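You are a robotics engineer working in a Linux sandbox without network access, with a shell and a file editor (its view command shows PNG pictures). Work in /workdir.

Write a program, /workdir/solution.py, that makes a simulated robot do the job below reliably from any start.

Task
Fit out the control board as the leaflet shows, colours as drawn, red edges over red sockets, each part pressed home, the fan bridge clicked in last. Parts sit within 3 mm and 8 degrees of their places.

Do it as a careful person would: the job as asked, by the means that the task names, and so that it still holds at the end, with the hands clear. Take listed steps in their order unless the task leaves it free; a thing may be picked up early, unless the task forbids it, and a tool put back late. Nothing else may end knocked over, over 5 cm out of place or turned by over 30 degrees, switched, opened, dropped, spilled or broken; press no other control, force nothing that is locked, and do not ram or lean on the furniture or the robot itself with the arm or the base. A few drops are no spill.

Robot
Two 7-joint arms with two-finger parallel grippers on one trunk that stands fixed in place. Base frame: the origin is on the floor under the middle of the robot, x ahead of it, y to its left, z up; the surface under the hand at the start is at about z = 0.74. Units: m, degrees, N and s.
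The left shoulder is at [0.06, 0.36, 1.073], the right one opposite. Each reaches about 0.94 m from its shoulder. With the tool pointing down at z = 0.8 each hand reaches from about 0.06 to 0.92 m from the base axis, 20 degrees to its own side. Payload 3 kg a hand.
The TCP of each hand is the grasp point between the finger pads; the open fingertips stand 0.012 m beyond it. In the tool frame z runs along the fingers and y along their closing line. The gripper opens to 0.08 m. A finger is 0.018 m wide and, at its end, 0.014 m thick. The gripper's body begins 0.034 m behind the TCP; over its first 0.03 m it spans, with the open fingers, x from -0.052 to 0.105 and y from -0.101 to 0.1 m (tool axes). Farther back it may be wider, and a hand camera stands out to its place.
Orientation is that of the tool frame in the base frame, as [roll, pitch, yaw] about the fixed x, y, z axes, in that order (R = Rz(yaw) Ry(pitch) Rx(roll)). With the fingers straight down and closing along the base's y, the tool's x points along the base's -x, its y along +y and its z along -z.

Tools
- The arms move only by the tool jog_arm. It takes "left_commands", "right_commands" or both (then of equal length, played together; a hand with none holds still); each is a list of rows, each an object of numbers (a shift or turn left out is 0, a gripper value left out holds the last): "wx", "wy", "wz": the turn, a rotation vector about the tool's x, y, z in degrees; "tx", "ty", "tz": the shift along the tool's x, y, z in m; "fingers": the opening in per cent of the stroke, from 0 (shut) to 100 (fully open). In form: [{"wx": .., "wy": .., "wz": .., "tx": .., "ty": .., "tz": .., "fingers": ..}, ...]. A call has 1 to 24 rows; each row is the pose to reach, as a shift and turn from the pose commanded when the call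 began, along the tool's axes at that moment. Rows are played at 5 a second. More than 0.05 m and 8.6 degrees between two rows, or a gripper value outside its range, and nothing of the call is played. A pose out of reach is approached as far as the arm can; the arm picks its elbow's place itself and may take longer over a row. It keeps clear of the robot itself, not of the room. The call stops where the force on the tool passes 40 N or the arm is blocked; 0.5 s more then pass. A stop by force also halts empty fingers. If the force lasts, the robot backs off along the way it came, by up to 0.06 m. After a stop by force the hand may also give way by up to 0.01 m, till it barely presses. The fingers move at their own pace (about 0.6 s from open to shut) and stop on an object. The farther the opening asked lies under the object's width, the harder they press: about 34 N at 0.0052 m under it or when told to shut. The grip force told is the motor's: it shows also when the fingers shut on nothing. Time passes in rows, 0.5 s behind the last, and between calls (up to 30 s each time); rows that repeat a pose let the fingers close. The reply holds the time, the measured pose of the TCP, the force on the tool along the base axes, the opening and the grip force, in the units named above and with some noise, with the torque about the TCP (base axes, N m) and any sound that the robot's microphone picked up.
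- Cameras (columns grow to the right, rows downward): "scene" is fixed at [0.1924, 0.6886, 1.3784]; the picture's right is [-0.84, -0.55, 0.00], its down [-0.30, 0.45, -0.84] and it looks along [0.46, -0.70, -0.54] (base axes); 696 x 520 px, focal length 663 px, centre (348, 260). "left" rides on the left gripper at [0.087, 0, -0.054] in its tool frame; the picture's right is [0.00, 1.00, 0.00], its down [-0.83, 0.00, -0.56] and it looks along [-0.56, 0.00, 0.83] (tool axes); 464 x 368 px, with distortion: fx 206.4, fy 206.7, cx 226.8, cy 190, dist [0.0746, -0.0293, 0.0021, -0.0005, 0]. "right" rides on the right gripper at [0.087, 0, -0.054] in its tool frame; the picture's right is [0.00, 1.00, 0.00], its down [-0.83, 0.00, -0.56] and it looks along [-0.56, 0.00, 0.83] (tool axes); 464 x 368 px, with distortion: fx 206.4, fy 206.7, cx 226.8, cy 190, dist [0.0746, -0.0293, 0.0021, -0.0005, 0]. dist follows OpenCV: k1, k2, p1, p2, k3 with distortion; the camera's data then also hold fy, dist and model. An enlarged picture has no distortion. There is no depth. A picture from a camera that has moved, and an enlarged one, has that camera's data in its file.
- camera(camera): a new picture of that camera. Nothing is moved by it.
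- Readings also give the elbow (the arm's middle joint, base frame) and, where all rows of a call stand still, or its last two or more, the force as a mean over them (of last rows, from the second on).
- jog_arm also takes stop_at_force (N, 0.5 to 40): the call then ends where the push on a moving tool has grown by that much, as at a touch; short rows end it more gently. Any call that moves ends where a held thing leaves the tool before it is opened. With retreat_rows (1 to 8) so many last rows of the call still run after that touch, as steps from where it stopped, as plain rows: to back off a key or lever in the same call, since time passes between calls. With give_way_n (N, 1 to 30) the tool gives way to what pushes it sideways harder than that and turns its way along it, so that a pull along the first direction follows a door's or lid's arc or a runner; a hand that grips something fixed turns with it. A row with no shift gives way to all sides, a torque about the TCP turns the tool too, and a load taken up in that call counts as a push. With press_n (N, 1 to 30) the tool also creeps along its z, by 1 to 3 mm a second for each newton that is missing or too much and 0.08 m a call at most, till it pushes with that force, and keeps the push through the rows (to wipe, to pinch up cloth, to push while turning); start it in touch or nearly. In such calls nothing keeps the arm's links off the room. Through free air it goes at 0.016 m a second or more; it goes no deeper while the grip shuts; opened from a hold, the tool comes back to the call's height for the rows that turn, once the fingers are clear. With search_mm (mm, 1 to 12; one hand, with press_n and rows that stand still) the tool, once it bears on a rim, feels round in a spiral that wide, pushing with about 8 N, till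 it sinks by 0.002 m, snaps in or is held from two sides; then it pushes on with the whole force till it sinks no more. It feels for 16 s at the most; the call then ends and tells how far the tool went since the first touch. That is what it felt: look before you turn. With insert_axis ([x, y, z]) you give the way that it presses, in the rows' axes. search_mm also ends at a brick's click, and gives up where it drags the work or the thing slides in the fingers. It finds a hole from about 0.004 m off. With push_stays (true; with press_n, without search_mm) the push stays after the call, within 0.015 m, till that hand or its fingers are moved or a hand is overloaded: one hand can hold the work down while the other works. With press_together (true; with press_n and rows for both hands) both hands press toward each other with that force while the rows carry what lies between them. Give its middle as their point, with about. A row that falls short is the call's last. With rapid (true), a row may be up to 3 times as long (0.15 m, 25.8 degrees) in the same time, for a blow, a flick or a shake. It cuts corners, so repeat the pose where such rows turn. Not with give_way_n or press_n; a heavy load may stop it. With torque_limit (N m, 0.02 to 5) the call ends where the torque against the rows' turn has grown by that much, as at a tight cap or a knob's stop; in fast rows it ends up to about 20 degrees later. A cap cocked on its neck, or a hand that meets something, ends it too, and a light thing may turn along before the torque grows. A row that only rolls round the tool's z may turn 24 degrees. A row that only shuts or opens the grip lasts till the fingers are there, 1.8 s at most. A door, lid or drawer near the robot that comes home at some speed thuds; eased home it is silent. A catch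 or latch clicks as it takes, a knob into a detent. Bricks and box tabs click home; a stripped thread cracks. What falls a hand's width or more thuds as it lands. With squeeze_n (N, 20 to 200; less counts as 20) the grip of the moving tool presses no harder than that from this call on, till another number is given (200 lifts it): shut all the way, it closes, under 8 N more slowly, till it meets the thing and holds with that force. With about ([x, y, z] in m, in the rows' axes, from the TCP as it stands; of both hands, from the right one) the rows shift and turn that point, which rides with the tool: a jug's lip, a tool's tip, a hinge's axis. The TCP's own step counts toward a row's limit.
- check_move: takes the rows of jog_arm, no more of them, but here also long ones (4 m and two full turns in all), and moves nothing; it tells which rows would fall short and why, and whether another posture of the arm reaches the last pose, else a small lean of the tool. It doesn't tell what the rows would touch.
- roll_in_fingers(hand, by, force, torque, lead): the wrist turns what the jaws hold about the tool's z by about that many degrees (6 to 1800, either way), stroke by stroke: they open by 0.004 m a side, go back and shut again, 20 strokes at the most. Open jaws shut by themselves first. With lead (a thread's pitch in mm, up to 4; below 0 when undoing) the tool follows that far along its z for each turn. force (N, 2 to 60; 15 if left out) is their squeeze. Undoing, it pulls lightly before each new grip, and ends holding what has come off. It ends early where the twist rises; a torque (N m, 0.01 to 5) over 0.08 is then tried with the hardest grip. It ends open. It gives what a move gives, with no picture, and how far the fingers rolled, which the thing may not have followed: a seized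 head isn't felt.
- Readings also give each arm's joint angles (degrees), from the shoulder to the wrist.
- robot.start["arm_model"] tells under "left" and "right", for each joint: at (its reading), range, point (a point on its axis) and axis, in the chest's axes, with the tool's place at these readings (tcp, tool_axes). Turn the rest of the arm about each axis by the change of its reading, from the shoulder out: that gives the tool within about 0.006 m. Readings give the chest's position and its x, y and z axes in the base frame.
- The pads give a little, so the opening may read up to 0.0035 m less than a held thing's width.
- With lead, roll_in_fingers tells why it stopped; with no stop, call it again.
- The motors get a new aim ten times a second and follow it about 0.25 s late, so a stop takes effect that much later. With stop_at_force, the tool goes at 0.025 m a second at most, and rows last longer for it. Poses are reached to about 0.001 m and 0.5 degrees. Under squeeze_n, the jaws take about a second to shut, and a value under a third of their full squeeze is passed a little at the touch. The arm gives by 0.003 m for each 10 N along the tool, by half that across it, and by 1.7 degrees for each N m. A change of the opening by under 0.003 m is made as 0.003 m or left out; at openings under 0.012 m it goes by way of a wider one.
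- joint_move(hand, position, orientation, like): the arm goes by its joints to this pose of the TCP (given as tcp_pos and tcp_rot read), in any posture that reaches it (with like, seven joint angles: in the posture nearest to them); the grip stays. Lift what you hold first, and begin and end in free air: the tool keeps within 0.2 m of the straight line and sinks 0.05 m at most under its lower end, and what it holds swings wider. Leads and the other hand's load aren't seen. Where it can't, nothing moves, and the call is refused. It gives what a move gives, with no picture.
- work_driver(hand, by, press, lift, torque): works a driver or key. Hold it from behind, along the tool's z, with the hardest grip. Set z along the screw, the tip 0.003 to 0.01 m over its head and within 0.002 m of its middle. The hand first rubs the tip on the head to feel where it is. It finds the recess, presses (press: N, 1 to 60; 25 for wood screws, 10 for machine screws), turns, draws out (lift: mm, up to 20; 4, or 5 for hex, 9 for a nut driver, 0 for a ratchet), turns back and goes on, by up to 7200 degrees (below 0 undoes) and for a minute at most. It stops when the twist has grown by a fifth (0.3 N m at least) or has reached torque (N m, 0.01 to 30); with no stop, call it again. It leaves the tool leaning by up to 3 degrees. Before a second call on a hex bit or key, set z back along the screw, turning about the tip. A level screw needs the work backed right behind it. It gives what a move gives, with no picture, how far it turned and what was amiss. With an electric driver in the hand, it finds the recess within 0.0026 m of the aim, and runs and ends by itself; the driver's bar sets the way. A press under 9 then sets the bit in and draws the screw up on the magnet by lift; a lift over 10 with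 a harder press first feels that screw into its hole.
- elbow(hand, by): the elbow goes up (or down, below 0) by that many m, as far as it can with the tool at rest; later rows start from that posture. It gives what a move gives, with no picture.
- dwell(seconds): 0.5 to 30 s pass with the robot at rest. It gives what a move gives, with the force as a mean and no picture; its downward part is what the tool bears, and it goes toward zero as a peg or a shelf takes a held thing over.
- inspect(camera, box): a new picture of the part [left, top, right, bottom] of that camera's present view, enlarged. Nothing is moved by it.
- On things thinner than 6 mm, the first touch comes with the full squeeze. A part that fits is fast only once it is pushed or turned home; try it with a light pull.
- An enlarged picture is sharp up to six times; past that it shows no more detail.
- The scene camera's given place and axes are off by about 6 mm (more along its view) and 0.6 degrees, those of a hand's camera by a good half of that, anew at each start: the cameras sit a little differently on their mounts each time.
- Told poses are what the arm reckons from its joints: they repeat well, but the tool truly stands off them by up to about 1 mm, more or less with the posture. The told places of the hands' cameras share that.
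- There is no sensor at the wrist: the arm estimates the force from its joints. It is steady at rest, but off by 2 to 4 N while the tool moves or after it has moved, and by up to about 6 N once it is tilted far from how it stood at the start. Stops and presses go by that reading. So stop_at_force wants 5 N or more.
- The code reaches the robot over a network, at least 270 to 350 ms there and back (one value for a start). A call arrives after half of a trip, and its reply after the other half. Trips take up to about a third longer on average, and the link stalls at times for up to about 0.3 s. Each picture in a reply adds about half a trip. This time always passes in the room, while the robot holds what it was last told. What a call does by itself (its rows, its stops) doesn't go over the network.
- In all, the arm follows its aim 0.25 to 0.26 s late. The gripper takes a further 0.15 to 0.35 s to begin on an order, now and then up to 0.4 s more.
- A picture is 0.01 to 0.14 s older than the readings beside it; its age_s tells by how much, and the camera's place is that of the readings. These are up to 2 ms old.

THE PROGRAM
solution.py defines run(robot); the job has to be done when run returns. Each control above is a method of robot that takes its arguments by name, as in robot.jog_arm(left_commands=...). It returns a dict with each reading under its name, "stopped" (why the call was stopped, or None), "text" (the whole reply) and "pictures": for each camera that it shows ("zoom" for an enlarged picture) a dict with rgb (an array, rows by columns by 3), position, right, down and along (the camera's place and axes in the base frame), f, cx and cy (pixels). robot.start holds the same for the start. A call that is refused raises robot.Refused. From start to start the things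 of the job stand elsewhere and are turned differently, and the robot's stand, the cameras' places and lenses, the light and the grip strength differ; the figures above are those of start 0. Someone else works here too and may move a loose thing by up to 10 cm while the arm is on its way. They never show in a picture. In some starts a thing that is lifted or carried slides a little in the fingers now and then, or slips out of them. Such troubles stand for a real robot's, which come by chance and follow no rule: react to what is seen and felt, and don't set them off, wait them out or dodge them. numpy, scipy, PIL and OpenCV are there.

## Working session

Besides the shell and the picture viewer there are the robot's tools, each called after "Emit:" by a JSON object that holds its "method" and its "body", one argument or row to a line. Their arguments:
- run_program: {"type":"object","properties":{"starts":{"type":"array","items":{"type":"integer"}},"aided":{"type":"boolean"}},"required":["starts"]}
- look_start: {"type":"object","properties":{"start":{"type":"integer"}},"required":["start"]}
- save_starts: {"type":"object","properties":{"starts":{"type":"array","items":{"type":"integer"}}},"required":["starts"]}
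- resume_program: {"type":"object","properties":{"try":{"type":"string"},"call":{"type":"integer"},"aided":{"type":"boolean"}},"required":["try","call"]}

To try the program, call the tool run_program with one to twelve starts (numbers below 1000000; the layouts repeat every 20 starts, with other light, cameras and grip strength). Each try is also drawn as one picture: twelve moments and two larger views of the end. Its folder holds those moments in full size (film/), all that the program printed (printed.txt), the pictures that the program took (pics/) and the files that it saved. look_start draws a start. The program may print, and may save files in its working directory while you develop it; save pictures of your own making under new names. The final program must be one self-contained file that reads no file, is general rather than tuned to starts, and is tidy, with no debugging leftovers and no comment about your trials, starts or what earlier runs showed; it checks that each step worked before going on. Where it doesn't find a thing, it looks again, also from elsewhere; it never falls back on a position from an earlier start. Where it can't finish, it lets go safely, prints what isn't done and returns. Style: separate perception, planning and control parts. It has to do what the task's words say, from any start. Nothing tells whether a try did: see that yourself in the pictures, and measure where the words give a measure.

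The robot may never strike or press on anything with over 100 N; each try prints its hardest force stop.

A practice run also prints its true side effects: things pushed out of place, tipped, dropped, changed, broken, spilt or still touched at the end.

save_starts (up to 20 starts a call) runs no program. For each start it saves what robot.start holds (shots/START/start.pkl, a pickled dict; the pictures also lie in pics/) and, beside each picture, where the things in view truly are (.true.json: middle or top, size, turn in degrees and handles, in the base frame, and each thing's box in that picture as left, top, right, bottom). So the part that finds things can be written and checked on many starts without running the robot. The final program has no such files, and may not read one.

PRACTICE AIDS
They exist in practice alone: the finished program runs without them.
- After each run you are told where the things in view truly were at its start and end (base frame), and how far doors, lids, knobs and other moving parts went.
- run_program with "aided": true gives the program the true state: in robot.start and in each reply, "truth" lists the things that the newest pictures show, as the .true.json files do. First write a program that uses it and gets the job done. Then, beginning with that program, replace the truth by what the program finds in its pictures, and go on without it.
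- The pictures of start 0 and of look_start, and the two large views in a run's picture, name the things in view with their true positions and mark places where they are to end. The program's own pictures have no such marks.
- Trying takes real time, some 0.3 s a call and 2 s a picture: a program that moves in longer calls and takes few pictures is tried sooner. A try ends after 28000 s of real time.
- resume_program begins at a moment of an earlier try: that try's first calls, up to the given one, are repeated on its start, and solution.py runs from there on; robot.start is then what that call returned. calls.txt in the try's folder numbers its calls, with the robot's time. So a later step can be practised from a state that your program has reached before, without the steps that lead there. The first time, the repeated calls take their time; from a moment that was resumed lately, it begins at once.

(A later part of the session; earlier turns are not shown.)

```bash
cd /workdir && cat src/54_fitter.py; cat dev/dbg.py; cat dev/lg.sh; cat dev/xr.py
```

```text
# ======================================================================================
# Control: picking up, handing over and seating
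# ======================================================================================

LAST_LOOK = 0.035
TOUCH = 9


class Fitter(Scout):
    def measure_load(self, hand):
        """Sees how the part really sits between the fingers."""
        load, expected = self.body.loads[hand], self.body.held(hand)
        middle = apply(expected, load.kind.shape.centre)
        view = self.eyes.look(hand, None if load.kind is BRIDGE else middle, 0.05, self.scene.things())
        tool = self.body.tool(hand)
        match = self.eyes.in_hand(load.kind, view, tool, tool @ inverse(load.grip.tool))
        if match is None:
            self.body.set_fingers(hand, 0)
            self.check_load(hand)
            raise Trouble(f"the {load.kind.name} does not show between the fingers")
        load.grip = Grip(inverse(match.frame) @ tool, load.grip.width)

    def close_on(self, hand, kind, frame, grip):
        """Goes down round a part, feeling for anything in the way, and takes hold of it."""
        body, start = self.body, self.body.tool(hand)
        if body.jog(hand, frame @ grip.tool, stop_at_force=TOUCH):
            body.set_fingers(hand, 0)
            if grip.width * 0.4 < body.width(hand) < grip.opening - MM:
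                body.loads[hand] = Load(kind, Grip(inverse(frame) @ body.tool(hand), grip.width), body.width(hand))
                return
            body.set_fingers(hand, grip.opening)
        body.jog(hand, backed(start, LAST_LOOK))
        self.planner.failed.append(frame @ grip.tool)
        raise Trouble(f"the {hand} hand got no hold of the {kind.name}")

    def approach(self, part, stance, opening, away):
        """Brings a hand close to a loose part, and gives the part's pose as it shows from there."""
        body, hand, kind = self.body, stance.hand, part.kind
        self.go_alone(hand, stance.hover)
        body.jog(hand, backed(stance.tool, away), opening)
        view = self.eyes.look(hand, None if kind is BRIDGE else part.middle, 0.06, self.scene.things(part))
        match = self.eyes.confirm(kind, view, part.frame, np.array([1.5, 1.5, 0.5]) * MM, 1.5)
        self.scene.loose.remove(part)
        self.unsure = True
        if match is None:
            body.jog(hand, backed(stance.tool, HOVER))
            raise Trouble(f"the {kind.name} is no longer where it was")
        return match.frame

    def find_again(self, kind, point):
        part = self.examine(point, [kind])
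        self.unsure = part is None
        if part:
            self.scene.loose.append(part)

    def slide(self, part, push):
        """Pushes a part out of a tight place with the shut fingers."""
        body, hand = self.body, push.stance.hand
        frame = self.approach(part, push.stance, 0, HOVER)
        start = shifted(push.stance.tool, (apply(frame, part.shape.centre) - part.middle) * [1, 1, 0])
        self.planner.failed.append(push.stance.tool)
        body.jog(hand, backed(start, 0.025))
        if body.jog(hand, start, stop_at_force=TOUCH):
            body.jog(hand, shifted(start, push.shift), pace=0.005, stop_at_force=TOUCH)
            body.jog(hand, shifted(body.tool(hand), -4 * MM * unit(push.shift)))
        gone = (body.tool(hand) - start)[:3, 3] * [1, 1, 0]
        body.jog(hand, backed(body.tool(hand), HOVER), pace=0.015)
        self.find_again(part.kind, part.middle + gone)

    def lift_off(self, hand, holder):
        """Lifts a part a little; where it is stuck in its holder, sets it down again and says no."""
        body, start = self.body, self.body.tool(hand)

        def look():
            view = self.eyes.look(hand, body.held(hand)[:3, 3], 0.07)
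            view.block(body.loads[hand].kind.shape, body.held(hand))
            return view

        before = holder and look()
        lifted = body.jog(hand, shifted(start, 0.018 * UP), pace=0.004)
        self.check_load(hand)
        if holder and (not lifted or came_along(holder, before, look())):
            body.jog(hand, start, pace=0.003, stop_at_force=TOUCH)
            return False
        return True

    def work_loose(self, hand, helper):
        """Rocks a stuck part under a light pull while the other hand holds its holder down."""
        body, other, bottom = self.body, helper.hand, self.body.held(hand)[2, 3]
        body.set_fingers(other, 0)
        self.travel(other, helper.hover)
        body.jog(other, backed(helper.tool, 0.015))
        body.jog(other, helper.tool, stop_at_force=TOUCH)
        body.jog(other, shifted(body.tool(other), -8 * MM * UP), pace=0.002, stop_at_force=TOUCH)
        body.jog(other, shifted(body.tool(other), -7 * MM * UP), pace=0.002)
        for _ in range(20):
            lift = np.clip(0.4 * (11 - body.pull(hand)), 0, 4) * MM
            if not body.rock(hand, lift) or (body.held(hand)[2, 3] > bottom + 0.01 and body.pull(hand) < 5):
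                break
        body.jog(other, backed(body.tool(other), HOVER), pace=0.01)

    def pick_up(self, part, pick):
        body, hand, kind = self.body, pick.stance.hand, part.kind
        frame = self.approach(part, pick.stance, pick.grip.opening, LAST_LOOK)
        body.jog(hand, backed(frame @ pick.grip.tool, 0.022))
        self.close_on(hand, kind, frame, pick.grip)
        self.unsure, holder = False, self.scene.holder_of(part_at(kind, frame))
        if pick.helper:
            self.attempt(self.work_loose, hand, pick.helper)
            self.attempt(self.rest, OTHER[hand])
        if not self.lift_off(hand, holder):
            self.planner.stuck.append(part.middle)
            self.planner.failed.append(pick.stance.tool)
            self.let_go(hand, pick.grip.opening)
            self.find_again(kind, part.middle)
            raise Trouble(f"the {kind.name} is stuck in its holder")
        body.jog(hand, shifted(body.tool(hand), 0.022 * UP), pace=0.012)
        self.check_load(hand)
        self.measure_load(hand)

    def pass_over(self, meeting):
        body, giver, taker, top = self.body, meeting.giver.hand, meeting.taker.hand, meeting.top
        load = body.loads[giver]
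        for posture in self.planner.beneath(meeting.giver, body.posture(giver), load) + [meeting.giver.posture]:
            self.go_alone(giver, posture)
        planned = body.held(giver)
        self.measure_load(giver)
        if not alike(body.held(giver), planned, 3 * MM, 6):
            raise Trouble(f"the {load.kind.name} has shifted in the fingers")
        body.set_fingers(taker, top.opening)
        self.travel(taker, meeting.taker.hover)
        body.jog(taker, backed(body.held(giver) @ top.tool, LAST_LOOK))
        self.check_load(giver)
        view = self.eyes.look(taker, apply(body.held(giver), load.kind.shape.centre), 0.055, self.scene.things())
        match = self.eyes.in_hand(load.kind, view, body.tool(giver), body.held(giver), own=False)
        if match is None or not alike(match.frame, body.held(giver), 9 * MM, 8):
            body.jog(taker, backed(body.tool(taker), LAST_LOOK))
            self.planner.failed.append(meeting.taker.tool)
            self.rest(taker)
            self.measure_load(giver)
            raise Trouble(f"the {load.kind.name} did not sit in the {giver} hand as expected")
        body.jog(taker, backed(match.frame @ top.tool, 0.022))
        self.close_on(taker, load.kind, match.frame, top)
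        self.let_go(giver, load.grip.opening)
        self.check_load(taker)
        self.rest(giver)
        self.measure_load(taker)

    def put_down(self, hand, stance):
        body, load = self.body, self.body.loads[hand]
        if stance is None:
            raise Trouble(f"no place to put the {load.kind.name} down")
        self.planner.failed.append(stance.tool)
        self.go_alone(hand, stance.hover)
        body.jog(hand, shifted(stance.tool, 0.012 * UP), pace=0.02)
        self.check_load(hand)
        body.jog(hand, shifted(stance.tool, -0.5 * MM * UP), pace=0.002, stop_at_force=6)
        middle = apply(body.held(hand), load.kind.shape.centre)
        self.let_go(hand, load.grip.opening + 6 * MM)
        self.find_again(load.kind, middle)

    def let_go(self, hand, opening):
        self.body.release(hand, opening)
        self.body.jog(hand, backed(self.body.tool(hand), HOVER), pace=0.015)

    def sits(self, hand, kind, seat):
        """Whether a look from where the hand is shows the part in its place."""
        middle = apply(seat, kind.shape.centre)
        view = self.eyes.look(hand, None if kind is BRIDGE else middle, 0.06, self.scene.things())
        match = self.eyes.confirm(kind, view, seat, np.array([0.7, 0.7, 1.5]) * MM, 2)
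        return match is not None and alike(match.frame, seat, 4.5 * MM, 7)

    def seat(self, stance, socket):
        """Sets the held part into its socket and presses it home."""
        body, hand = self.body, stance.hand
        load = body.loads[hand]
        kind, depth = load.kind, -load.kind.shape.low[2]
        self.go_alone(hand, stance.hover)
        body.jog(hand, shifted(stance.tool, (depth + 0.014) * UP), pace=0.02)
        self.check_load(hand)
        self.measure_load(hand)
        view = self.eyes.look(hand, None, None, self.scene.seated)
        view.block(kind.shape, body.held(hand))
        board = self.eyes.fit_board(view)
        as_seen = np.eye(4) if board is None else board @ inverse(self.scene.board.frame)
        seat = as_seen @ min(self.planner.seats(kind, socket), key=lambda seat: angle_of(inverse(seat) @ body.held(hand)))
        if angle_of(inverse(seat) @ body.held(hand)) > 12:
            body.jog(hand, shifted(body.tool(hand), 0.04 * UP), pace=0.02)
            raise Trouble(f"the {kind.name} has turned in the fingers")
        above = shifted(seat @ load.grip.tool, (depth + 0.004) * UP)
        body.jog(hand, above, pace=0.01)
        self.check_load(hand)
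        clicked = body.press(hand, 25 if load.tries == 1 else 30, search_mm=3)
        if not clicked and distance(body.held(hand)[:3, 3], seat[:3, 3]) < 3 * MM:
            clicked = body.press(hand, 30)
        if not clicked:
            body.jog(hand, shifted(body.tool(hand), (depth + 0.006) * UP), pace=0.003)
            body.jog(hand, shifted(above, 0.04 * UP), pace=0.02)
            self.check_load(hand)
            self.measure_load(hand)
            raise Trouble(f"the {kind.name} did not click home")
        self.let_go(hand, load.grip.opening - 2 * MM)
        if not self.sits(hand, kind, seat):
            for posture, _ in self.planner.viewpoints(hand, seat[:3, 3], [(yaw, 0, 0.2) for yaw in (0, 50, -50)]):
                self.travel(hand, posture)
                self.open_wide(hand)
                if self.sits(hand, kind, seat):
                    break
            else:
                self.unsure = True
                raise Trouble(f"the {kind.name} clicked, but does not show in its place")
        self.scene.seated.append(part_at(kind, inverse(as_seen) @ seat))

    def fetch(self, kind, socket):
        """Picks up the part of this kind that lies best, or first slides one to where it can be picked up."""
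        if self.unsure:
            self.survey()
        parts, ways = [part for part in self.scene.loose if part.kind is kind], []
        for plan, action in ((self.planner.pick, self.pick_up), (self.planner.push, self.slide)):
            if all(way.merit < -1.9 for _, _, way in ways):
                ways += [(action, part, way) for part in parts if (way := plan(part, socket))]
        if not ways:
            self.unsure = True
            raise Trouble(f"no {kind.name} is within reach")
        action, part, way = max(ways, key=lambda entry: entry[2].merit)
        action(part, way)

    def advance(self, kind, socket):
        """Does the next thing that brings a part of this kind toward its socket."""
        hand = next((hand for hand in HANDS if self.body.loads[hand]), None)
        if hand is None:
            return self.fetch(kind, socket)
        load = self.body.loads[hand]
        load.tries += 1
        if load.tries <= 4:
            stance = self.planner.seating(hand, kind, load.grip, socket)
            if stance:
                return self.seat(stance, socket)
            meeting = self.planner.handover(hand, kind, load.grip, socket)
            if meeting:
                return self.pass_over(meeting)
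        return self.put_down(hand, self.planner.putting_down(hand, load, self.body.held(hand)[:3, 3], socket))

    @staticmethod
    def attempt(action, *arguments):
        """Whether the action went through."""
        try:
            action(*arguments)
        except Trouble as trouble:
            print(f"Trouble: {trouble}.")
            return False
        return True

    def fit(self, kind, socket):
        """Carries out one step of the leaflet."""
        done, troubles = len(self.scene.seated), 0
        for _ in range(45):
            troubles += not self.attempt(self.advance, kind, socket)
            if len(self.scene.seated) > done:
                return
            if troubles == 14:
                break
        raise Trouble(f"the {kind.name} could not be fitted")

    def withdraw(self):
        """Lays down what is still held, and takes both hands away from the work."""
        for hand, load in self.body.loads.items():
            if load:
                stances = self.planner.lay_downs(hand, load, self.body.held(hand)[:3, 3])
                self.attempt(self.put_down, hand, next(stances, None))
        for hand in HANDS:
            self.attempt(self.rest, hand)


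# ======================================================================================
# The job
# ======================================================================================

def run(robot):
    fitter = Fitter(robot)
    try:
        fitter.find_board()
        for hand in HANDS:
            fitter.calibrate(hand)
        for kind, socket in zip(STEPS, fitter.read_board()):
            fitter.fit(kind, socket)
    except Trouble as trouble:
        print(f"Stopped: {trouble}")
    fitter.withdraw()
    undone = [kind.name for kind in STEPS[len(fitter.scene.seated):]]
    print(f"Not fitted: {', '.join(undone)}" if undone else "All parts are fitted.")


# ---- dev instrumentation ----
import pickle,time,os,traceback
np.set_printoptions(precision=2,suppress=True,linewidth=220)
_LOG=open('log.txt','w'); _N=[0]; _T0=time.time(); _B=[None]
def log(*a):
    print('%6.1f'%(_B[0].reading['time'] if _B[0] else 0),*a,file=_LOG); _LOG.flush()
def _ov(views,items,name):
    ims=[]
    for k,v in enumerate(views):
        s=1.5; im=cv2.resize(np.clip(v.rgb[:,:,::-1]*255,0,255).astype(np.uint8),None,fx=s,fy=s,interpolation=cv2.INTER_CUBIC)
        for sh,T,col in items:
            T=T[k] if isinstance(T,list) else T
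            for p in outline(v,sh.fine,T,3/s,0,True)[1]:
                q=(p+0.5)*s-0.5; im[int(round(q[1])),int(round(q[0]))]=col
        ims.append(cv2.resize(im[::-1,::-1],(696,552)))
    _N[0]+=1; f='o%03d_%s'%(_N[0],name); cv2.imwrite(f+'.jpg',np.hstack(ims),[1,92]); return f
def _pv(views): return [dict(rgb=(v.rgb*200).astype(np.uint8),f=v.f,centre=v.centre,told=v.told,camera=v.camera,open=v.open.astype(np.uint8),expected=np.packbits(v.expected>0),hidden=[(s.boxes,T) for s,T in v.hidden_by]) for v in views]
def _d(A,B):
    s=step_of(inverse(A)@B); return '%s %s'%((s[:3]*1000).round(1),np.degrees(s[3:]).round(1))
def _wrap(cls,name,after=None,before=None):
    f=getattr(cls,name)
    def g(self,*a,**k):
        if before: before(self,*a,**k)
        r=f(self,*a,**k)
        if after: after(self,r,*a,**k)
        return r
    setattr(cls,name,g)
def _init(self,r,*a): _B[0]=self
_wrap(Body,'__init__',_init)
def _play(self,r,hand,rows,**o):
    t=self.reading['text']; extra=t[:t.find('time:')].strip()
    L=[l.replace('it sank and bears again, or is held from two sides','sank').replace('; the commanded pose is now the measured one','').replace('tool went since the first touch','went')[:150] for l in t.split('\n') if l and not l.startswith(('left_','right_','chest','time')) and 'joints allow' not in l and 'head pan' not in l and 'stops so far' not in l and not l.startswith('truth')]
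    if L and 'press_n' not in o: log('   play',hand,{k:v for k,v in o.items() if k!='insert_axis'},L,self.reading[hand+'_contact_force'])
_wrap(Body,'play',_play)
def _jog(self,r,hand,target,*a,**k):
    if not r: log('   jog short',hand,_d(target,self.tool(hand)))
_wrap(Body,'jog',_jog)
_wrap(Body,'set_fingers',lambda self,r,hand,o: o==0 and log('   shut',hand,self.width(hand)))
def _swing(self,r,hand,p):
    e=np.degrees(np.abs(self.posture(hand)-p).max())
    if not r or e>12: log('   swing',hand,r,'%.0f'%e,np.degrees(p).round(),self.reading['stopped'])
_wrap(Body,'swing',_swing)
_TN={'blue':'stepper driver','gold':'stepper driver','radi':'radio module','rela':'relay','term':'terminal plug','red ':'blade fuse','yell':'blade fuse','firm':'firmware stick','fan ':'fan bridge'}
_TR=[None]
def _truth(kind,frame):
    if not _TR[0]: return ''
    c=apply(frame,kind.shape.centre); L=[t for t in _TR[0] if t['name']==_TN[kind.name[:4]] and 'centre' in t]
    if not L: return 'T none'
    t=min(L,key=lambda t:distance(t['centre'],c)); return 'T err %s tilt %s/%.0f'%(((c-t['centre'])*1000).round(1),t.get('tilt',0),angle_between(frame[:3,2],UP))
def _report(what,self,r,kind,view,frame,a):
    m=r or self.finders[kind].rate([view],frame,[frame])
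    f=_ov([view],[(kind.shape,frame,(255,0,255))]+([(kind.shape,m.seen,(255,255,0))] if r else []),what)
    pickle.dump((_pv([view]),kind.name,frame,a,{}),open(f+'.pkl','wb'))
    log('  '+what,'OK' if r else 'FAIL',f[:4],'s%.2f c%.2f'%(m.support,m.colour),_d(frame,m.frame),_truth(kind,m.frame))
_wrap(Eyes,'confirm',lambda self,r,kind,view,frame,*a: _report('conf',self,r,kind,view,frame,a))
_wrap(Eyes,'in_hand',lambda self,r,kind,view,tool,frame,own=True: _report('hand' if own else 'conf',self,r,kind,view,frame,(tool,)))
def _ident(self,r,views,near,kinds):
    f=_ov(views,[(r.shape,r.frame,(255,255,0))] if r else [],'id')
    pickle.dump((_pv(views),near,[k.name for k in kinds]),open(f+'.pkl','wb'))
    log('  identify',f,r and r.kind.name,r and (apply(inverse(self.scene.board.frame),r.middle)*1000).round(),r and (_truth(r.kind,r.frame) or 'tilt %.0f'%angle_between(r.frame[:3,2],UP)))
_wrap(Eyes,'identify',_ident)
def _fb(self,r,view):
    views=[view]
    T=self.scene.board.frame if r is None else r
    log('  board',_ov(views,[(self.scene.board.shape,T,(255,255,0))],'board'),r is not None and _d(self.scene.board.frame,r),'s%.2f'%edge_support(views,self.scene.board.shape,[T]*len(views))[0])
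_wrap(Eyes,'fit_board',_fb)
_wrap(Scout,'calibrate',lambda self,r,hand: log('calib',hand,_d(np.eye(4),self.eyes.corrections[hand])))
_wrap(Scout,'read_board',lambda self,r: log('sockets',r,self.scene.board.frame[:3,3]*1000))
_wrap(Scout,'survey',lambda self,r: log('surveyed; missing',[k.name for k in self.missing()],'holders',len(self.scene.holders),'leaflet',(apply(inverse(self.scene.board.frame),self.scene.leaflet.frame[:3,3])*1000).round()),lambda self: log('SURVEY',self.surveys))
_wrap(Fitter,'pick_up',None,lambda self,part,p: log('PICK',part.kind.name,p.stance.hand,'w%.1f lean%.0f own%.0f m%.2f'%(p.grip.width*1000,lean_of(p.stance.tool),lean_of(p.grip.tool),p.merit),'at',(p.grip.tool[:3,3]*1000).round(1),'close',p.grip.tool[:3,1]))
_wrap(Fitter,'slide',None,lambda self,part,p: log('PUSH',part.kind.name,p.stance.hand,(p.shift@self.scene.board.frame[:3,:3]*1000).round(),'lean%.0f m%.2f'%(lean_of(p.stance.tool),p.merit)))
_ca=came_along
def came_along(h,b,a):
    r=_ca(h,b,a); f=_ov([b,a],[],'lift'); pickle.dump((_pv([b,a]),h.shape.boxes,h.frame),open(f+'.pkl','wb')); log('  along',f[:4],r); return r
_wrap(Body,'rock',lambda self,r,h,l: log('  rock',r,'%.1f'%(l*1000),self.reading[h+'_contact_force'],self.reading[OTHER[h]+'_contact_force'],(self.held(h)[:3,3]*1000).round(1)))
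_wrap(Fitter,'work_loose',None,lambda self,hand,r: log('STEADY',r.hand,'%.0f mm lean %.0f st %.1f'%(distance(r.tool[:2,3],self.body.held(hand)[:2,3])*1000,lean_of(r.tool),r.strain)))
_wrap(Fitter,'pass_over',None,lambda self,m: log('PASS',m.giver.hand,'top w%.1f tip%.1f close%s m%.2f z%.2f'%(m.top.width*1000,(m.top.tool[2,3]-FINGERTIP)*1000,m.top.tool[:3,1],m.top.merit,m.giver.tool[2,3])))
_wrap(Fitter,'put_down',None,lambda self,h,s: log('PUT',h,s and (apply(inverse(self.scene.board.frame),s.tool[:3,3])*1000).round()))
_wrap(Body,'release',lambda self,r,h,o: self.width(h)>o+0.002 and log('  WIDER',o,self.width(h)))
_wrap(Fitter,'seat',None,lambda self,s,n,*a: log('SEAT',s.hand,n))
_wrap(Fitter,'close_on',lambda self,r,h,*a: log('  closed',h,self.body.width(h),self.body.reading[h+'_grip_force'],self.body.reading[h+'_contact_force']))
_F=[None]; _SEAT=[None]
_wrap(Scout,'__init__',lambda self,r,*a: _F.__setitem__(0,self))
_wrap(Fitter,'seat',None,lambda self,s,n,*a: _SEAT.__setitem__(0,n))
def _press(self,r,hand,force,**o):
    if not self.loads[hand]: log('  press',hand,self.reading[hand+'_contact_force'],self.reading[hand+'_ft_torque'],(self.tool(hand)[:3,3]*1000).round(1),self.reading[hand+'_tcp_rot'],self.reading['stopped'],self.reading['text'][:self.reading['text'].find('time:')])
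    else:
        seat=min(_F[0].planner.seats(self.loads[hand].kind,_SEAT[0]),key=lambda T:angle_of(inverse(T)@self.held(hand)))
        log('  press','CLICK' if r else 'NOCLICK',force,list(o),_d(seat,self.held(hand)),self.width(hand))
_wrap(Body,'press',_press)
def _where(hand): return (apply(inverse(_F[0].scene.board.frame),_B[0].tool(hand)[:3,3])*1000).round()
_cl=Scout.check_load
def _check(self,hand):
    try: _cl(self,hand)
    except Trouble: log('  SLIP at',_where(hand)); raise
Scout.check_load=_check
_sw=Body.swing
def _swing2(self,hand,p):
    a,t=self.tool(hand),self.reading['time']; r=_sw(self,hand,p)
    if self.loads[hand]: print('%6.1f'%self.reading['time'],hand,_where(hand),'%.0f mm %.0f deg %.1f s'%(distance(a[:3,3],self.tool(hand)[:3,3])*1000,angle_of(inverse(a)@self.tool(hand)),self.reading['time']-t),file=_CL,flush=True)
    return r
_CL=open('carry.txt','w'); Body.swing=_swing2
_K={k.name:k for k in STEPS}
def _st(t): return None if t is None else (t.shape.boxes if t.kind is None else None,t.frame,t.kind and t.kind.name)
def _ut(d): return None if d is None else (Thing(Shape(d[0]),d[1]) if d[2] is None else part_at(_K[d[2]],d[1]))
def _save(self,*a,**k):
    b,sc=self.body,self.scene
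    d=dict(start=dict(b.robot.start),corr=self.eyes.corrections,bal=self.eyes.balances,off=b.offsets,
      loads={h:l and (l.kind.name,l.grip.tool,l.grip.width,l.reading) for h,l in b.loads.items()},
      board=_st(sc.board),leaflet=_st(sc.leaflet),holders=[_st(t) for t in sc.holders],loose=[_st(t) for t in sc.loose],seated=[_st(t) for t in sc.seated],sockets=_SOCK[0],stuck=self.planner.stuck,unsure=self.unsure,surveys=self.surveys)
    f='st_%06.1f.pkl'%b.reading['time']; pickle.dump(d,open(f,'wb'))
_SOCK=[None]
_wrap(Scout,'read_board',lambda self,r: _SOCK.__setitem__(0,r))
_wrap(Fitter,'advance',None,_save)
class _Proxy:
    def __init__(self,robot,start): self._r=robot; self.start=start
    def __getattr__(self,n):
        f=getattr(self._r,n)
        if n=='Refused': return f
        def g(**k):
            try:
                r=f(**k)
                if r.get('truth') and r.get('pictures'): _TR[0]=r['truth']['things'] if isinstance(r['truth'],dict) else r['truth']
                if n=='joint_move' and 'heard' in r['text']: log('   swing',[l for l in r['text'].split('\n') if 'heard' in l])
                return r
            except self._r.Refused as e: log('   REFUSED',str(e)[:300]); raise
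        return g
def restore(robot,f):
    d=pickle.load(open('/workdir/runs/'+f,'rb')); self=Fitter(_Proxy(robot,d['start'])); b,sc=self.body,self.scene
    b.reading=robot.dwell(seconds=0.5); self.eyes.corrections,self.eyes.balances,b.offsets=d['corr'],d['bal'],d['off']
    b.loads={h:l and Load(_K[l[0]],Grip(l[1],l[2]),l[3]) for h,l in d['loads'].items()}
    sc.board,sc.leaflet=_ut(d['board']),_ut(d['leaflet']); sc.holders,sc.loose,sc.seated=([_ut(t) for t in d[k]] for k in ('holders','loose','seated'))
    self.planner.stuck=d.get('stuck',[p.middle for p in sc.loose if p.kind is RELAY])
    self.unsure,self.surveys=d.get('unsure',False),d.get('surveys',1)
    _SOCK[0]=d['sockets']; return self,d['sockets']
_print=print
_run=run
def run(robot):
    global print
    def print(*a,**k):
        if not k: log('PRINT',*a)
        _print(*a,**k)
    try: _run(_Proxy(robot,robot.start))
    except Exception: log(traceback.format_exc()); raise
    log('END real %.0f'%(time.time()-_T0))
#!/bin/bash
# lg.sh RUN from to : compact log
awk -v a=${2:-0} -v b=${3:-1e9} '($1+0>=a && $1+0<=b) || $1+0==0' /workdir/runs/$1/log.txt | sed -E "s/\"(left|right) joints allow[^\"]*\",? ?//; s/it sank and bears again.*one/sank/; s/blue stepper driver/blue/; s/gold stepper driver/gold/; s/tool went since the first touch/went/" | grep -v "} \[\] " | grep -v "shut " | cut -c1-${4:-200}
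def _run(robot):
    fitter,sockets=restore(robot,open('/workdir/dev/resume.txt').read().strip())
    try:
        for kind,socket in list(zip(STEPS,sockets))[len(fitter.scene.seated):][:_COUNT]: fitter.fit(kind,socket)
    except Trouble as t: print('Stopped',t)
    fitter.withdraw()
_COUNT=1
```

```bash
cd /workdir && cat src/30_scene.py src/32_eyes.py
```

```text
# ======================================================================================
# Perception: what is known of the table
# ======================================================================================

@dataclass(eq=False)
class Thing:
    shape: Shape
    frame: np.ndarray
    kind: Kind = None

    @property
    def middle(self):
        return apply(self.frame, self.shape.centre)


def part_at(kind, frame):
    return Thing(kind.shape, frame, kind)


def gripper_at(tool, opening):
    return [Thing(fingers(opening), tool), Thing(PALM, tool)]


@dataclass
class Scene:
    board: Thing = None
    leaflet: Thing = None
    holders: list = field(default_factory=list)
    loose: list = field(default_factory=list)
    seated: list = field(default_factory=list)

    def things(self, without=None):
        known = [self.board, self.leaflet] + self.holders + self.loose + self.seated
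        return [thing for thing in known if thing is not None and thing is not without]

    def obstacles(self, without=None):
        if self.board is None:
            return [Thing(TABLE_TOP, pose([0, 0, TABLE]))]
        return [Thing(shape, pose([*self.board.frame[:2, 3], TABLE])) for shape in (TABLE_TOP, WALLS)] + [
            Thing(CAPACITORS, self.board.frame)] + self.things(without)

    def socket(self, number):
        """The frame of a part that sits in this socket."""
        name, x, y = BOARD_SOCKETS[number]
        return self.board.frame @ pose(np.array([x, y, PCB_TOP + SOCKET_HEIGHT[name]]) * MM)

    def on_table(self, point):
        x, y = (point - self.board.frame[:3, 3])[:2]
        return -0.24 < x < 0.36 and -0.56 < y < 0.53

    def on_board(self, point):
        return bool((np.abs(apply(inverse(self.board.frame), point)[:2]) < [0.1, 0.07]).all())

    def holder_of(self, part):
        """The holder that a part touches, or None."""
        skin = apply(part.frame, part.shape.skin(2 * MM))
        return next((holder for holder in self.holders
                     if holder.shape.gap(apply(inverse(holder.frame), skin)).min() < MM), None)


class Eyes:
    """Turns the pictures of the hands' cameras into poses; it never moves the robot."""

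    def __init__(self, body, scene):
        self.body, self.scene = body, scene
        self.corrections = dict.fromkeys(HANDS, np.eye(4))
        self.balances = dict.fromkeys(HANDS, np.ones(3))
        self.finders = {kind: Finder(kind.shape) for kind in set(STEPS)}

    def plain(self, hand, point=None, size=None):
        """The camera's whole picture, or one of about this size round a point."""
        picture = self.body.picture(hand, point, size, self.corrections[hand])
        return View(picture, self.corrections[hand], self.balances[hand])

    def look(self, hand, point=None, size=None, known=()):
        """A picture in which the grippers and the known things are noted."""
        view = self.plain(hand, point, size)
        for shape in (fingers(self.body.width(hand)), Shape(PALM.boxes[:2])):
            view.block(shape, self.body.tool(hand))
        for thing in gripper_at(self.body.tool(OTHER[hand]), self.body.width(OTHER[hand])):
            view.block(thing.shape, thing.frame)
        self.note(view, known)
        return view

    def centred(self, hand, point, size):
        """An enlarged picture of the unknown thing that lies about toward a point, and a point toward its middle."""
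        for _ in range(3):
            view = self.look(hand, point, size, self.scene.things())
            eye, patches = view.camera[:3, 3], patches_toward(view, point, 0.6 * size)
            if not patches:
                return None, point
            aims = [eye + unit(patch.point - eye) * distance(point, eye) for patch in patches]
            off = np.linalg.norm(aims - point, axis=1) / size
            best = np.argmax([patch.vivid + 0.1 * patch.areas[BLACK] for patch in patches] * np.exp(-(off / 0.3) ** 2))
            point = aims[best]
            if off[best] < 0.15:
                break
        return view, point

    def note(self, view, things):
        for thing in things:
            if thing is self.scene.board and view.f > 300:
                expect_board(view, thing)
            elif thing in self.scene.holders:
                view.expect(thing.shape, thing.frame, 4 * MM, [BLACK])
            else:
                view.expect(thing.shape, thing.frame, (10 if thing is self.scene.leaflet else 2.5) * MM)

    def place_leaflet(self, views):
        if views:
            frame, agreement = find_leaflet(views, self.scene.board)
            if agreement > 0.45 or self.scene.leaflet is None:
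                self.scene.leaflet = Thing(LEAFLET, frame)

    def place_holders(self, named_views):
        self.scene.holders = []
        for side in HANDS:
            views = [copy.copy(view) for view in named_views.get(side, [])]
            for view in views:
                view.expected, view.hidden_by = view.expected.copy(), []
                self.note(view, [self.scene.board, self.scene.leaflet])
            if views:
                frame, clearness = find_holder(views, self.scene.board.frame @ pose([-0.25 * SIDE[side], -0.02, 0]), 0.16, 42)
                if clearness > 0.4:
                    self.scene.holders.append(Thing(holder_shape(side), frame))

    def fit_board(self, view):
        """The board's pose as this view has it, or None where it does not show clearly."""
        board, reaches = self.scene.board, (24, 16, 10, 8, 5, 4, 3, 2, 2)
        hold = held_near(board.frame, np.array([4, 4, 2]) * MM, np.array([0.1, 0.1, 1]))
        frames = [fit_shape([view], board.shape, board.frame, reaches[first:], hold)[0] for first in (0, 2, 4, 6)]
        supports = [edge_support([view], board.shape, [frame])[0] for frame in frames]
        return frames[np.argmax(supports)] if max(supports) > 0.55 else None

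    def read_board(self, view):
        """The socket for each step of the leaflet, going by the colours on the board."""
        def share(number, colour, points):
            pixels = view.pixels(points, self.scene.socket(number))
            return sample(view.colours[..., colour], pixels[None]).mean()

        numbers = {name: [n for n, socket in enumerate(BOARD_SOCKETS) if socket[0] == name] for name in SOCKET_HEIGHT}
        patch, rim = lattice((-2, 2), (-8, 8), -SOCKET_HEIGHT["driver"], 2), lattice((-9, 9), (-2, 2), 0, 2)
        numbers["driver"].sort(key=lambda n: share(n, GOLD, patch) > 0.3)
        numbers["fuse"].sort(key=lambda n: share(n, RED, rim) - share(n, GOLD, rim))
        colours = [GOLD, RED] if numbers["fuse"][0] < numbers["fuse"][1] else [RED, GOLD]
        self.scene.board.shape = board_shape(colours)
        return [n for name in SOCKET_HEIGHT for n in numbers[name]]

    def confirm(self, kind, view, frame, shift, degrees):
        """A part's pose near the one expected, or None if the view does not bear one out."""
        match = self.finders[kind].near(view, frame, held_near(frame, np.asarray(shift), degrees))
        return match if match.good else None

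    def in_hand(self, kind, view, tool, expected, own=True):
        """The pose of a part between the fingers, also where it has slid or turned there, or None.

        The view is that of the hand's own camera, or else that of the other hand, which places it less exactly.
        """
        def hold(frame):
            return held_near(frame, np.array([1.2, 0.6, 1.2] if own else [2, 2, 2]) * MM, np.array([1.5, 3, 1.5]), tool)

        def moved(x, z, by=0):
            return tool @ pose(np.array([x, 0, z]) * MM, turn("y", by)) @ inverse(tool) @ expected

        def bettered(best, rivals, support):
            rivals = [match for match in rivals if match.support > support and match.score > best.score]
            return max(rivals, key=lambda match: match.score + 0.2 * match.support, default=best)

        finder = self.finders[kind]
        best = finder.near(view, expected, hold(expected), 2 if own else 4)
        if best.support < 0.85:
            down, sight = unit(-tool[2, [0, 2]] + [0, 0.3]), unit(expected[:3, 3] - view.camera[:3, 3])
            frames = [moved(*by * down) for by in (4, 8)] + [shifted(expected, by * MM * sight) for by in (-9, -4.5, 5)]
            best = bettered(best, [finder.near(view, frame, hold(frame), 1) for frame in frames], best.support + 0.06)
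        if best.support < 0.8:
            frames = [moved(x, z, by) for x, z in ((0, 0), (5, 0), (-5, 0), (0, 5), (0, -5)) for by in (0, -15, 15, -35, 35)]
            rivals = [finder.refine([view], frame, (20, 14, 9, 6, 4, 3, 2), hold(frame)) for frame in frames]
            best = bettered(best, rivals, np.clip(0.75, best.support + 0.08, best.support + 0.25))
        if best.support < 0.7:
            rivals = [finder.near(view, frame, hold(frame), 1) for frame in finder.twins(best.frame)]
            rivals.append(finder.search([view], apply(expected, kind.shape.centre)))
            best = bettered(best, rivals, np.clip(0.75, best.support + 0.15, best.support + 0.25))
        unmoved = alike(best.frame, expected, 1.6 * MM, 3) and best.support > 0.35 and best.colour > 0.25
        return best if best.good or unmoved else None

    def identify(self, views, aims, kinds):
        """The part that two close views show, each toward its own point, or None."""
        rays, areas, near = [], 0, aims[-1]
        for view, aim in zip(views, aims):
            patches = patches_toward(view, aim, 0.07 if kinds == [BRIDGE] else 0.018)
            middle = np.average([patch.point for patch in patches], 0, [patch.areas.sum() for patch in patches])
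            rays.append((view.camera[:3, 3], unit(middle - view.camera[:3, 3])))
            areas = areas + sum(patch.areas for patch in patches)
        across = [np.eye(3) - np.outer(along, along) for _, along in rays]
        prior = np.diag([0.02, 0.02, 5 if kinds == [BRIDGE] else 0.02])
        middle = np.linalg.solve(sum(across) + prior, sum(a @ eye for a, (eye, _) in zip(across, rays)) + prior @ near)
        found = [(self.finders[kind].search(views, middle, TABLE), kind) for kind in kinds if areas[kind.colour] > 20e-6]
        found = [(match.score * kind.shape.radius, match, kind) for match, kind in found
                 if match.good and match.support > max(0.5, 1.12 - match.colour)]
        if not found:
            return None
        _, match, kind = max(found, key=lambda entry: entry[0])
        return part_at(kind, settled(kind, match.frame))


def expect_board(view, board):
    """Notes the board in a close view; a plug that lies on it is told from it by its brighter green."""
    view.expect(board.shape, board.frame, 2.5 * MM, [BLACK, GREEN], painted=True)
    bare = (view.expected[..., NONE] == 0) & (view.expected[..., GREEN] > 0) & (view.colours[..., GREEN] > 0.5)
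    if bare.any():
        green = cv2.GaussianBlur(view.rgb[..., 1] - view.rgb[..., 2], (0, 0), 1)
        view.expected[bare & (green > 1.9 * np.median(green[bare])), GREEN] = 0


def settled(kind, frame):
    """A measured pose, put right on the table where it all but touches it."""
    above = apply(frame, kind.shape.corners)[:, 2].min() - TABLE
    return shifted(frame, -above * UP) if above < 1.8 * MM else frame


def patches_toward(view, point, within):
    """The sightings that lie about on the line of sight to a point."""
    eye = view.camera[:3, 3]
    return [patch for patch in sightings(view)
            if np.linalg.norm(np.cross(patch.point - eye, unit(point - eye))) < within]


def came_along(holder, before, after):
    """Whether a holder's plate looks more alike in two views if it is taken to have risen between them."""
    def contrast(view, points):
        pixels = view.pixels(points)
        clear = sample(cv2.erode(view.open, np.ones((25, 25))), pixels) * view.inside(pixels)
        return sample((view.blurred(2) - view.blurred(7)).mean(2), pixels), clear > 0.99

    def likeness(lift):
        second, clear = contrast(after, plate + lift * UP)
        return unit(first[clear & shown]) @ unit(second[clear & shown])

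    plate = apply(holder.frame, lattice((-84, 84), (-59, 59), 4, 1))[None]
    first, shown = contrast(before, plate)
    return max(map(likeness, np.arange(5, 19) * MM)) > max(map(likeness, np.arange(-3, 3) * MM)) + 0.15


def still_there(views, part):
    """False if the views show bare table where the part lay."""
    shares = []
    for view in views:
        mask = (view.silhouette(part.shape, part.frame) >= 0) & (view.open > 0)
        if mask.sum() > 30:
            shares.append(standing_out(view).max(2)[mask].mean())
    return max(shares, default=1) > 0.12
```

```bash
cd /workdir && cat src/42_room.py src/40_arm.py; dev/lg.sh 029_start60 0 1e9 170 | tail -70
```

```text
# ======================================================================================
# Planning: room to move
# ======================================================================================

def clearance(things, points, radii=0.0, enough=0.03):
    """For each row of spheres, the least distance to any of the things, up to enough."""
    radii = np.broadcast_to(radii, points.shape[1])
    least = np.full(len(points), enough)
    if len(points) == 0:
        return least
    low, high = points.min(0) - radii[:, None] - enough, points.max(0) + radii[:, None] + enough
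    for thing in things:
        corners = apply(thing.frame, thing.shape.corners)
        some = np.flatnonzero(((high > corners.min(0)) & (low < corners.max(0))).all(1))
        if len(some):
            local = apply(inverse(thing.frame), points[:, some])
            outside = np.maximum(np.abs(local - thing.shape.centre) - (thing.shape.high - thing.shape.centre), 0)
            rows, columns = np.nonzero(np.linalg.norm(outside, axis=2) - radii[some] < least[:, None])
            np.minimum.at(least, rows, thing.shape.gap(local[rows, columns]) - radii[some][columns])
    return least


def finger_skin(boxes, spacing):
    """Points on the shut fingers, and the way that each moves as they open."""
    points = [Shape([piece]).skin(spacing) for piece in boxes]
    sides = np.repeat(np.sign(boxes[:, 1]), [len(some) for some in points])
    return np.concatenate(points), np.outer(sides, [0, 0.5, 0])


PALM_SKIN = PALM.skin(13 * MM)
FINGER_SKIN, TIP_SKIN = finger_skin(fingers(0).boxes, 4.5 * MM), finger_skin(fingers(0).boxes[::3], 6.2 * MM)


def finger_clearance(things, tools, openings, skin=FINGER_SKIN, enough=5 * MM):
    return clearance(things, apply(tools, skin[0] + skin[1] * np.reshape(openings, (-1, 1, 1))), 0, enough)


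def gripper_clearance(things, tools, openings, enough=5 * MM):
    """For each pose of a gripper, its distance from the things; the palm is kept farther off than the fingers."""
    return np.minimum(finger_clearance(things, tools, openings, enough=enough),
                      clearance(things, apply(tools, PALM_SKIN), 3 * MM, enough))


def comfort(gap):
    """The worth of a gap: nothing is lost where it is wide, and all where it is too tight."""
    return np.where(gap < 1.2 * MM, -np.inf, -0.8 * ramp(gap, 4.5 * MM, 1.2 * MM) ** 2)


# ======================================================================================
# Planning: grips
# ======================================================================================

@dataclass(eq=False)
class Grip:
    """The tool's pose in the frame of a part, the width between the pads there, and how good the hold is."""
    tool: np.ndarray
    width: float
    merit: float = 0.0

    @property
    def opening(self):
        return float(opening_for(self.width))


def opening_for(width):
    return np.maximum(width + 7 * MM, 14 * MM)


def on_pad(x, z):
    return (np.abs(x) < 7.6 * MM) & (z > -4 * MM) & (z < 11 * MM)


def grips_across(kind, hold, axis):
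    """All ways to close the fingers square on two faces of one box of a part."""
    middle, half = hold[:3], hold[3:6]
    ticks = [[0] if k == axis else np.arange(-h + 0.4 * MM, h, 0.8 * MM) for k, h in enumerate(half)]
    face = np.stack(np.meshgrid(*ticks), -1).reshape(-1, 3)
    skin = kind.shape.skin(1.5 * MM) - middle
    wider = skin[np.abs(skin[:, axis]) > half[axis] + 0.7 * MM]
    places = np.stack(np.meshgrid(np.arange(-12, 13, 2), [0], np.arange(-26, 11, 1.5)), -1).reshape(-1, 3) * MM
    closing = np.eye(3)[axis]
    for degrees in range(0, 360, 15):
        rotation = axes(closing, np.roll(closing, 1)) @ turn("y", degrees)
        area = 0.64 * on_pad(*((face @ rotation)[:, k] - places[:, k, None] for k in (0, 2))).sum(1)
        x, z = ((wider @ rotation)[:, k] - places[:, k, None] for k in (0, 2))
        in_the_way = ((np.abs(x) < 10.8 * MM) & (z < FINGERTIP + 2 * MM)).any(1)
        too_deep = (skin @ rotation)[:, 2].min() - places[:, 2] < -28 * MM
        for n in np.flatnonzero((area > 8) & ~in_the_way & ~too_deep):
            tool = pose(middle + rotation @ places[n], rotation)
            off_centre = abs((tool[:3, 3] - kind.shape.centre) @ rotation[:, 0])
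            yield tool, 2 * half[axis], np.sqrt(min(area[n], 120) / 120) - 12 * off_centre


@functools.cache
def square_grips(kind):
    """Tool poses, widths and merits of all grips that lie flat on a part."""
    found = [grip for hold in kind.holds for axis in range(3) if 2 * hold[3 + axis] < STROKE - 12 * MM
             for grip in grips_across(kind, hold, axis)]
    return tuple(map(np.array, zip(*found)))


def rough_grips(part):
    """The same for grips from about above that need not lie flat; none bears on a pin or a blade."""
    solid = Shape(part.shape.boxes[part.shape.half.min(1) > 0.5 * MM])
    skin, found = part.shape.skin(part.shape.radius / 12), []
    firm, skin = solid.gap(skin) < 0.1 * MM, skin - part.shape.centre
    for yaw, tilt, lean in itertools.product(range(0, 180, 10), (0, -15, 15, -30, 30), (0, -8, 8, -16, 16, -24, 24)):
        rotation = part.frame[:3, :3].T @ turn("z", yaw) @ DOWN @ turn("yx", (tilt, lean))
        askew = np.degrees(np.arccos(min(np.abs(rotation[:, 1]).max(), 1)))
        x, y, z = (skin @ rotation).T
        for aside, back in itertools.product(np.array([0, -3, 3]) * MM, np.arange(2, 16, 3) * MM) if askew < 36 else ():
            between = (np.abs(x - aside) < 9.5 * MM) & (z + back < FINGERTIP + MM)
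            touched = on_pad(x - aside, z + back) & firm
            if touched.sum() < 20:
                continue
            low, high = y[between].min(), y[between].max()
            missed = max(y[touched].min() - low, high - y[touched].max())
            if missed < 2 * MM and high - low < STROKE - 12 * MM:
                tool = pose(part.shape.centre + rotation @ [aside, (low + high) / 2, -back], rotation)
                flaws = (askew / 30) ** 2 + 40 * (back + abs(aside)) + 200 * missed
                found.append((tool, high - low, 0.6 - flaws))
    return tuple(map(np.array, zip(*found)))


def best_of_each(keys, scores):
    """The numbers of the best among those with like keys, the best first."""
    order = np.argsort(-scores)[:np.isfinite(scores).sum()]
    if len(order) == 0:
        return order
    return order[np.sort(np.unique(np.rint(keys[order]).astype(int), axis=0, return_index=True)[1])]


def turn_keys(tools):
    return 20 * np.reshape(tools[:, :3, :3], (len(tools), 9))


def lean_of(tools):
    """How far tools point away from straight down, in degrees."""
    return np.degrees(np.arccos(np.clip(-tools[..., 2, 2], -1, 1)))


def seen_from(frame, things):
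    return [Thing(thing.shape, inverse(frame) @ thing.frame) for thing in things]


def clear_grips(grips, rate, things):
    """The best grips of each orientation and depth that keep clear of things given in the part's frame.

    rate(tools) gives what each pose is worth besides its hold and its room.
    """
    tools, widths, merits = grips
    merits = merits + rate(tools)
    tools, widths, merits = (values[np.isfinite(merits)] for values in (tools, widths, merits))
    depths = (tools[:, :3, 3] * tools[:, :3, 2]).sum(1)
    chosen = best_of_each(np.column_stack([turn_keys(tools), depths / (2.2 * MM), widths / (4 * MM)]),
                          merits + comfort(finger_clearance(things, tools, opening_for(widths), TIP_SKIN)))
    tools = np.concatenate([tools[chosen], tools[chosen] @ HALF_TURN])
    widths, merits = np.tile(widths[chosen], 2), np.tile(merits[chosen], 2)
    merits = merits + comfort(np.minimum(finger_clearance(things, tools, widths),
                                         gripper_clearance(things, tools, opening_for(widths))))
    return [Grip(tools[n], widths[n], merits[n]) for n in np.argsort(-merits) if np.isfinite(merits[n])]


def unlike(grips, scores=None):
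    """The best grip of each orientation, the best first."""
    scores = np.array([grip.merit for grip in grips] if scores is None else scores)
    return best_of_each(turn_keys(np.reshape([grip.tool for grip in grips], (-1, 4, 4))), scores)


# ======================================================================================
# Planning: the arms
# ======================================================================================

class Arm:
    """Kinematics of one arm; joint angles are in radians, one row for each posture."""

    EASY = np.radians([0, 0, 0, 120, 0, 65, -20])
    STIFFNESS = np.array([0.6, 0.15, 1.2, 0.1, 0.25, 0.1, 0.02])
    RADII = np.array([0.075] * 3 + [0.07, 0.06, 0.06, 0.06, 0.065] * 2 + [0.05, 0.055, 0.055])

    def __init__(self, model, chest):
        self.zero = np.radians(model["at"])
        self.low, self.high = np.radians(model["range"]).T
        self.points = apply(chest, model["point"])
        self.axes = unit(model["axis"]) @ chest[:3, :3].T
        self.tool = chest @ pose(model["tcp"], np.transpose(model["tool_axes"]))
        self.cross = np.cross(np.eye(3)[None], self.axes[:, None])

    def forward(self, angles):
        """The tool's poses, and the points and axes of all joints."""
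        change = np.atleast_2d(angles) - self.zero
        link = np.tile(np.eye(4), (len(change), 1, 1))
        step = link.copy()
        points, directions = np.zeros((2, len(change), 7, 3))
        for j, cross in enumerate(self.cross):
            points[:, j] = link[:, :3, :3] @ self.points[j] + link[:, :3, 3]
            directions[:, j] = link[:, :3, :3] @ self.axes[j]
            by = change[:, j, None, None]
            step[:, :3, :3] = np.eye(3) + np.sin(by) * cross + (1 - np.cos(by)) * (cross @ cross)
            step[:, :3, 3] = self.points[j] - step[:, :3, :3] @ self.points[j]
            link = link @ step
        return link @ self.tool, points, directions

    def strain(self, angles):
        """How awkward postures are: far from the easy one, or near the end of a joint's range."""
        spare = np.minimum(angles - self.low, self.high - angles)
        return (self.STIFFNESS * (angles - self.EASY) ** 2 + 12 * np.maximum(0.45 - spare, 0) ** 2).sum(-1)

    def solve(self, targets, seeds, rounds=30, ease=0.5):
        """Postures for the target poses, begun at the seeds, and whether each one gets there."""
        angles = np.array(seeds, float)
        for n in range(rounds + 1):
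            tools, points, directions = self.forward(angles)
            spin = Rotation.from_matrix(targets[:, :3, :3] @ tools[:, :3, :3].transpose(0, 2, 1)).as_rotvec()
            error = np.concatenate([targets[:, :3, 3] - tools[:, :3, 3], 0.3 * spin], 1)
            if n == rounds:
                break
            lever = np.cross(directions, tools[:, None, :3, 3] - points)
            jacobian = np.concatenate([lever, 0.3 * directions], 2).transpose(0, 2, 1)
            slope = self.STIFFNESS * (angles - self.EASY)
            slope += 12 * (np.maximum(0.45 - self.high + angles, 0) - np.maximum(0.45 - angles + self.low, 0))
            drift = np.clip(-slope * ease, -0.15, 0.15) * (n < rounds - 6)
            wanted = error - np.einsum("nij,nj->ni", jacobian, drift)
            push = np.linalg.solve(jacobian @ jacobian.transpose(0, 2, 1) + 2e-4 * np.eye(6), wanted[..., None])
            step = drift + np.einsum("nij,ni->nj", jacobian, push[..., 0])
            step *= np.minimum(1, 0.5 / (np.abs(step).max(1, keepdims=True) + 1e-9))
            angles = np.clip(angles + step, self.low + 0.08, self.high - 0.08)
        return angles, np.linalg.norm(error, axis=1) < 1.5 * MM

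    def postures(self, targets):
        """Several postures for each target pose, and their strains (endless where they fall short)."""
        seeds = np.tile(self.EASY, (6, 1))
        seeds[:, [4, 6]] = np.radians(list(itertools.product((-45, 45), (-150, -45, 60))))
        angles, reached = self.solve(np.repeat(targets, len(seeds), 0), np.tile(seeds, (len(targets), 1)))
        strains = np.where(reached, self.strain(angles), np.inf)
        return angles.reshape(len(targets), -1, 7), strains.reshape(len(targets), -1)

    def spheres(self, angles):
        """The middles of the spheres that hold the links, for each posture; RADII gives their sizes."""
        tools, points, directions = self.forward(angles)
        shoulder, upper, elbow, wrist, flange = (points[:, j] for j in (1, 2, 3, 5, 6))
        middles = [shoulder + (upper - shoulder) * share for share in (0.3, 0.65, 1)]
        for sign in (-1, 1):
            middles += [elbow + (wrist - elbow) * share + sign * 0.05 * directions[:, 3 if share < 0.3 else 5]
                        for share in (0, 0.25, 0.5, 0.75, 1)]
        middles += [flange - tools[:, :3, 2] * back for back in (0.02, 0.07, 0.12)]
        return np.stack(middles, 1)
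 749.6   SLIP at [-352.  113.   56.]
 749.6 PRINT Trouble: the gold slipped out of the fingers.
 749.6 SURVEY 1
 798.7   identify o050_id None None None
 811.0   identify o051_id None None None
 811.0 surveyed; missing ['gold'] holders 2 leaflet [-37. 109.   0.]
 811.0 PRINT Trouble: no gold is within reach.
 811.0 SURVEY 2
 868.8   identify o052_id None None None
 882.9   identify o053_id None None None
 882.9 surveyed; missing ['gold'] holders 2 leaflet [-37. 107.   0.]
 882.9 PRINT Trouble: no gold is within reach.
 882.9 SURVEY 3
 948.5   identify o054_id None None None
 967.3   identify o055_id None None None
 967.3 surveyed; missing ['gold'] holders 2 leaflet [-37. 109.   0.]
 967.3 PRINT Trouble: no gold is within reach.
 967.3 SURVEY 4
1028.5   identify o056_id None None None
1044.2   identify o057_id None None None
1044.2 surveyed; missing ['gold'] holders 2 leaflet [-37. 107.   0.]
1044.2 PRINT Trouble: no gold is within reach.
1044.2 SURVEY 5
1104.0   identify o058_id None None None
1120.9   identify o059_id None None None
1120.9 surveyed; missing ['gold'] holders 2 leaflet [-35. 107.   0.]
1120.9 PRINT Trouble: no gold is within reach.
1120.9 SURVEY 6
1175.0   identify o060_id None None None
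1192.4   identify o061_id None None None
1192.4 surveyed; missing ['gold'] holders 2 leaflet [-37. 109.   0.]
1192.4 PRINT Trouble: no gold is within reach.
1192.4 SURVEY 7
1244.5   identify o062_id None None None
1258.1   identify o063_id None None None
1258.1 surveyed; missing ['gold'] holders 2 leaflet [-37. 107.   0.]
1258.1 PRINT Trouble: no gold is within reach.
1258.1 SURVEY 8
1319.5   identify o064_id None None None
1333.0   identify o065_id None None None
1333.0 surveyed; missing ['gold'] holders 2 leaflet [-37. 109.   0.]
1333.0 PRINT Trouble: no gold is within reach.
1333.0 SURVEY 9
1397.5   identify o066_id None None None
1413.3   identify o067_id None None None
1413.3 surveyed; missing ['gold'] holders 2 leaflet [-37. 107.   0.]
1413.3 PRINT Trouble: no gold is within reach.
1413.3 SURVEY 10
1465.7   identify o068_id None None None
1483.6   identify o069_id None None None
1483.6 surveyed; missing ['gold'] holders 2 leaflet [-37. 109.   0.]
1483.6 PRINT Trouble: no gold is within reach.
1483.6 SURVEY 11
1536.5   identify o070_id None None None
1551.8   identify o071_id None None None
1551.8 surveyed; missing ['gold'] holders 2 leaflet [-37. 109.   0.]
1551.8 PRINT Trouble: no gold is within reach.
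1551.8 SURVEY 12
1608.0   identify o072_id None None None
1624.9   identify o073_id None None None
1624.9 surveyed; missing ['gold'] holders 2 leaflet [-37. 107.   0.]
1624.9 PRINT Trouble: no gold is within reach.
1624.9 SURVEY 13
1689.7   identify o074_id None None None
1708.7   identify o075_id None None None
1708.7 surveyed; missing ['gold'] holders 2 leaflet [-38. 109.   0.]
1708.7 PRINT Trouble: no gold is within reach.
1708.7 PRINT Stopped: the gold could not be fitted
1715.8 PRINT Not fitted: gold, radio module, relay, terminal plug, terminal plug, yellow fuse, red fuse, firmware stick, fan bridge
1715.8 END real 1803
```

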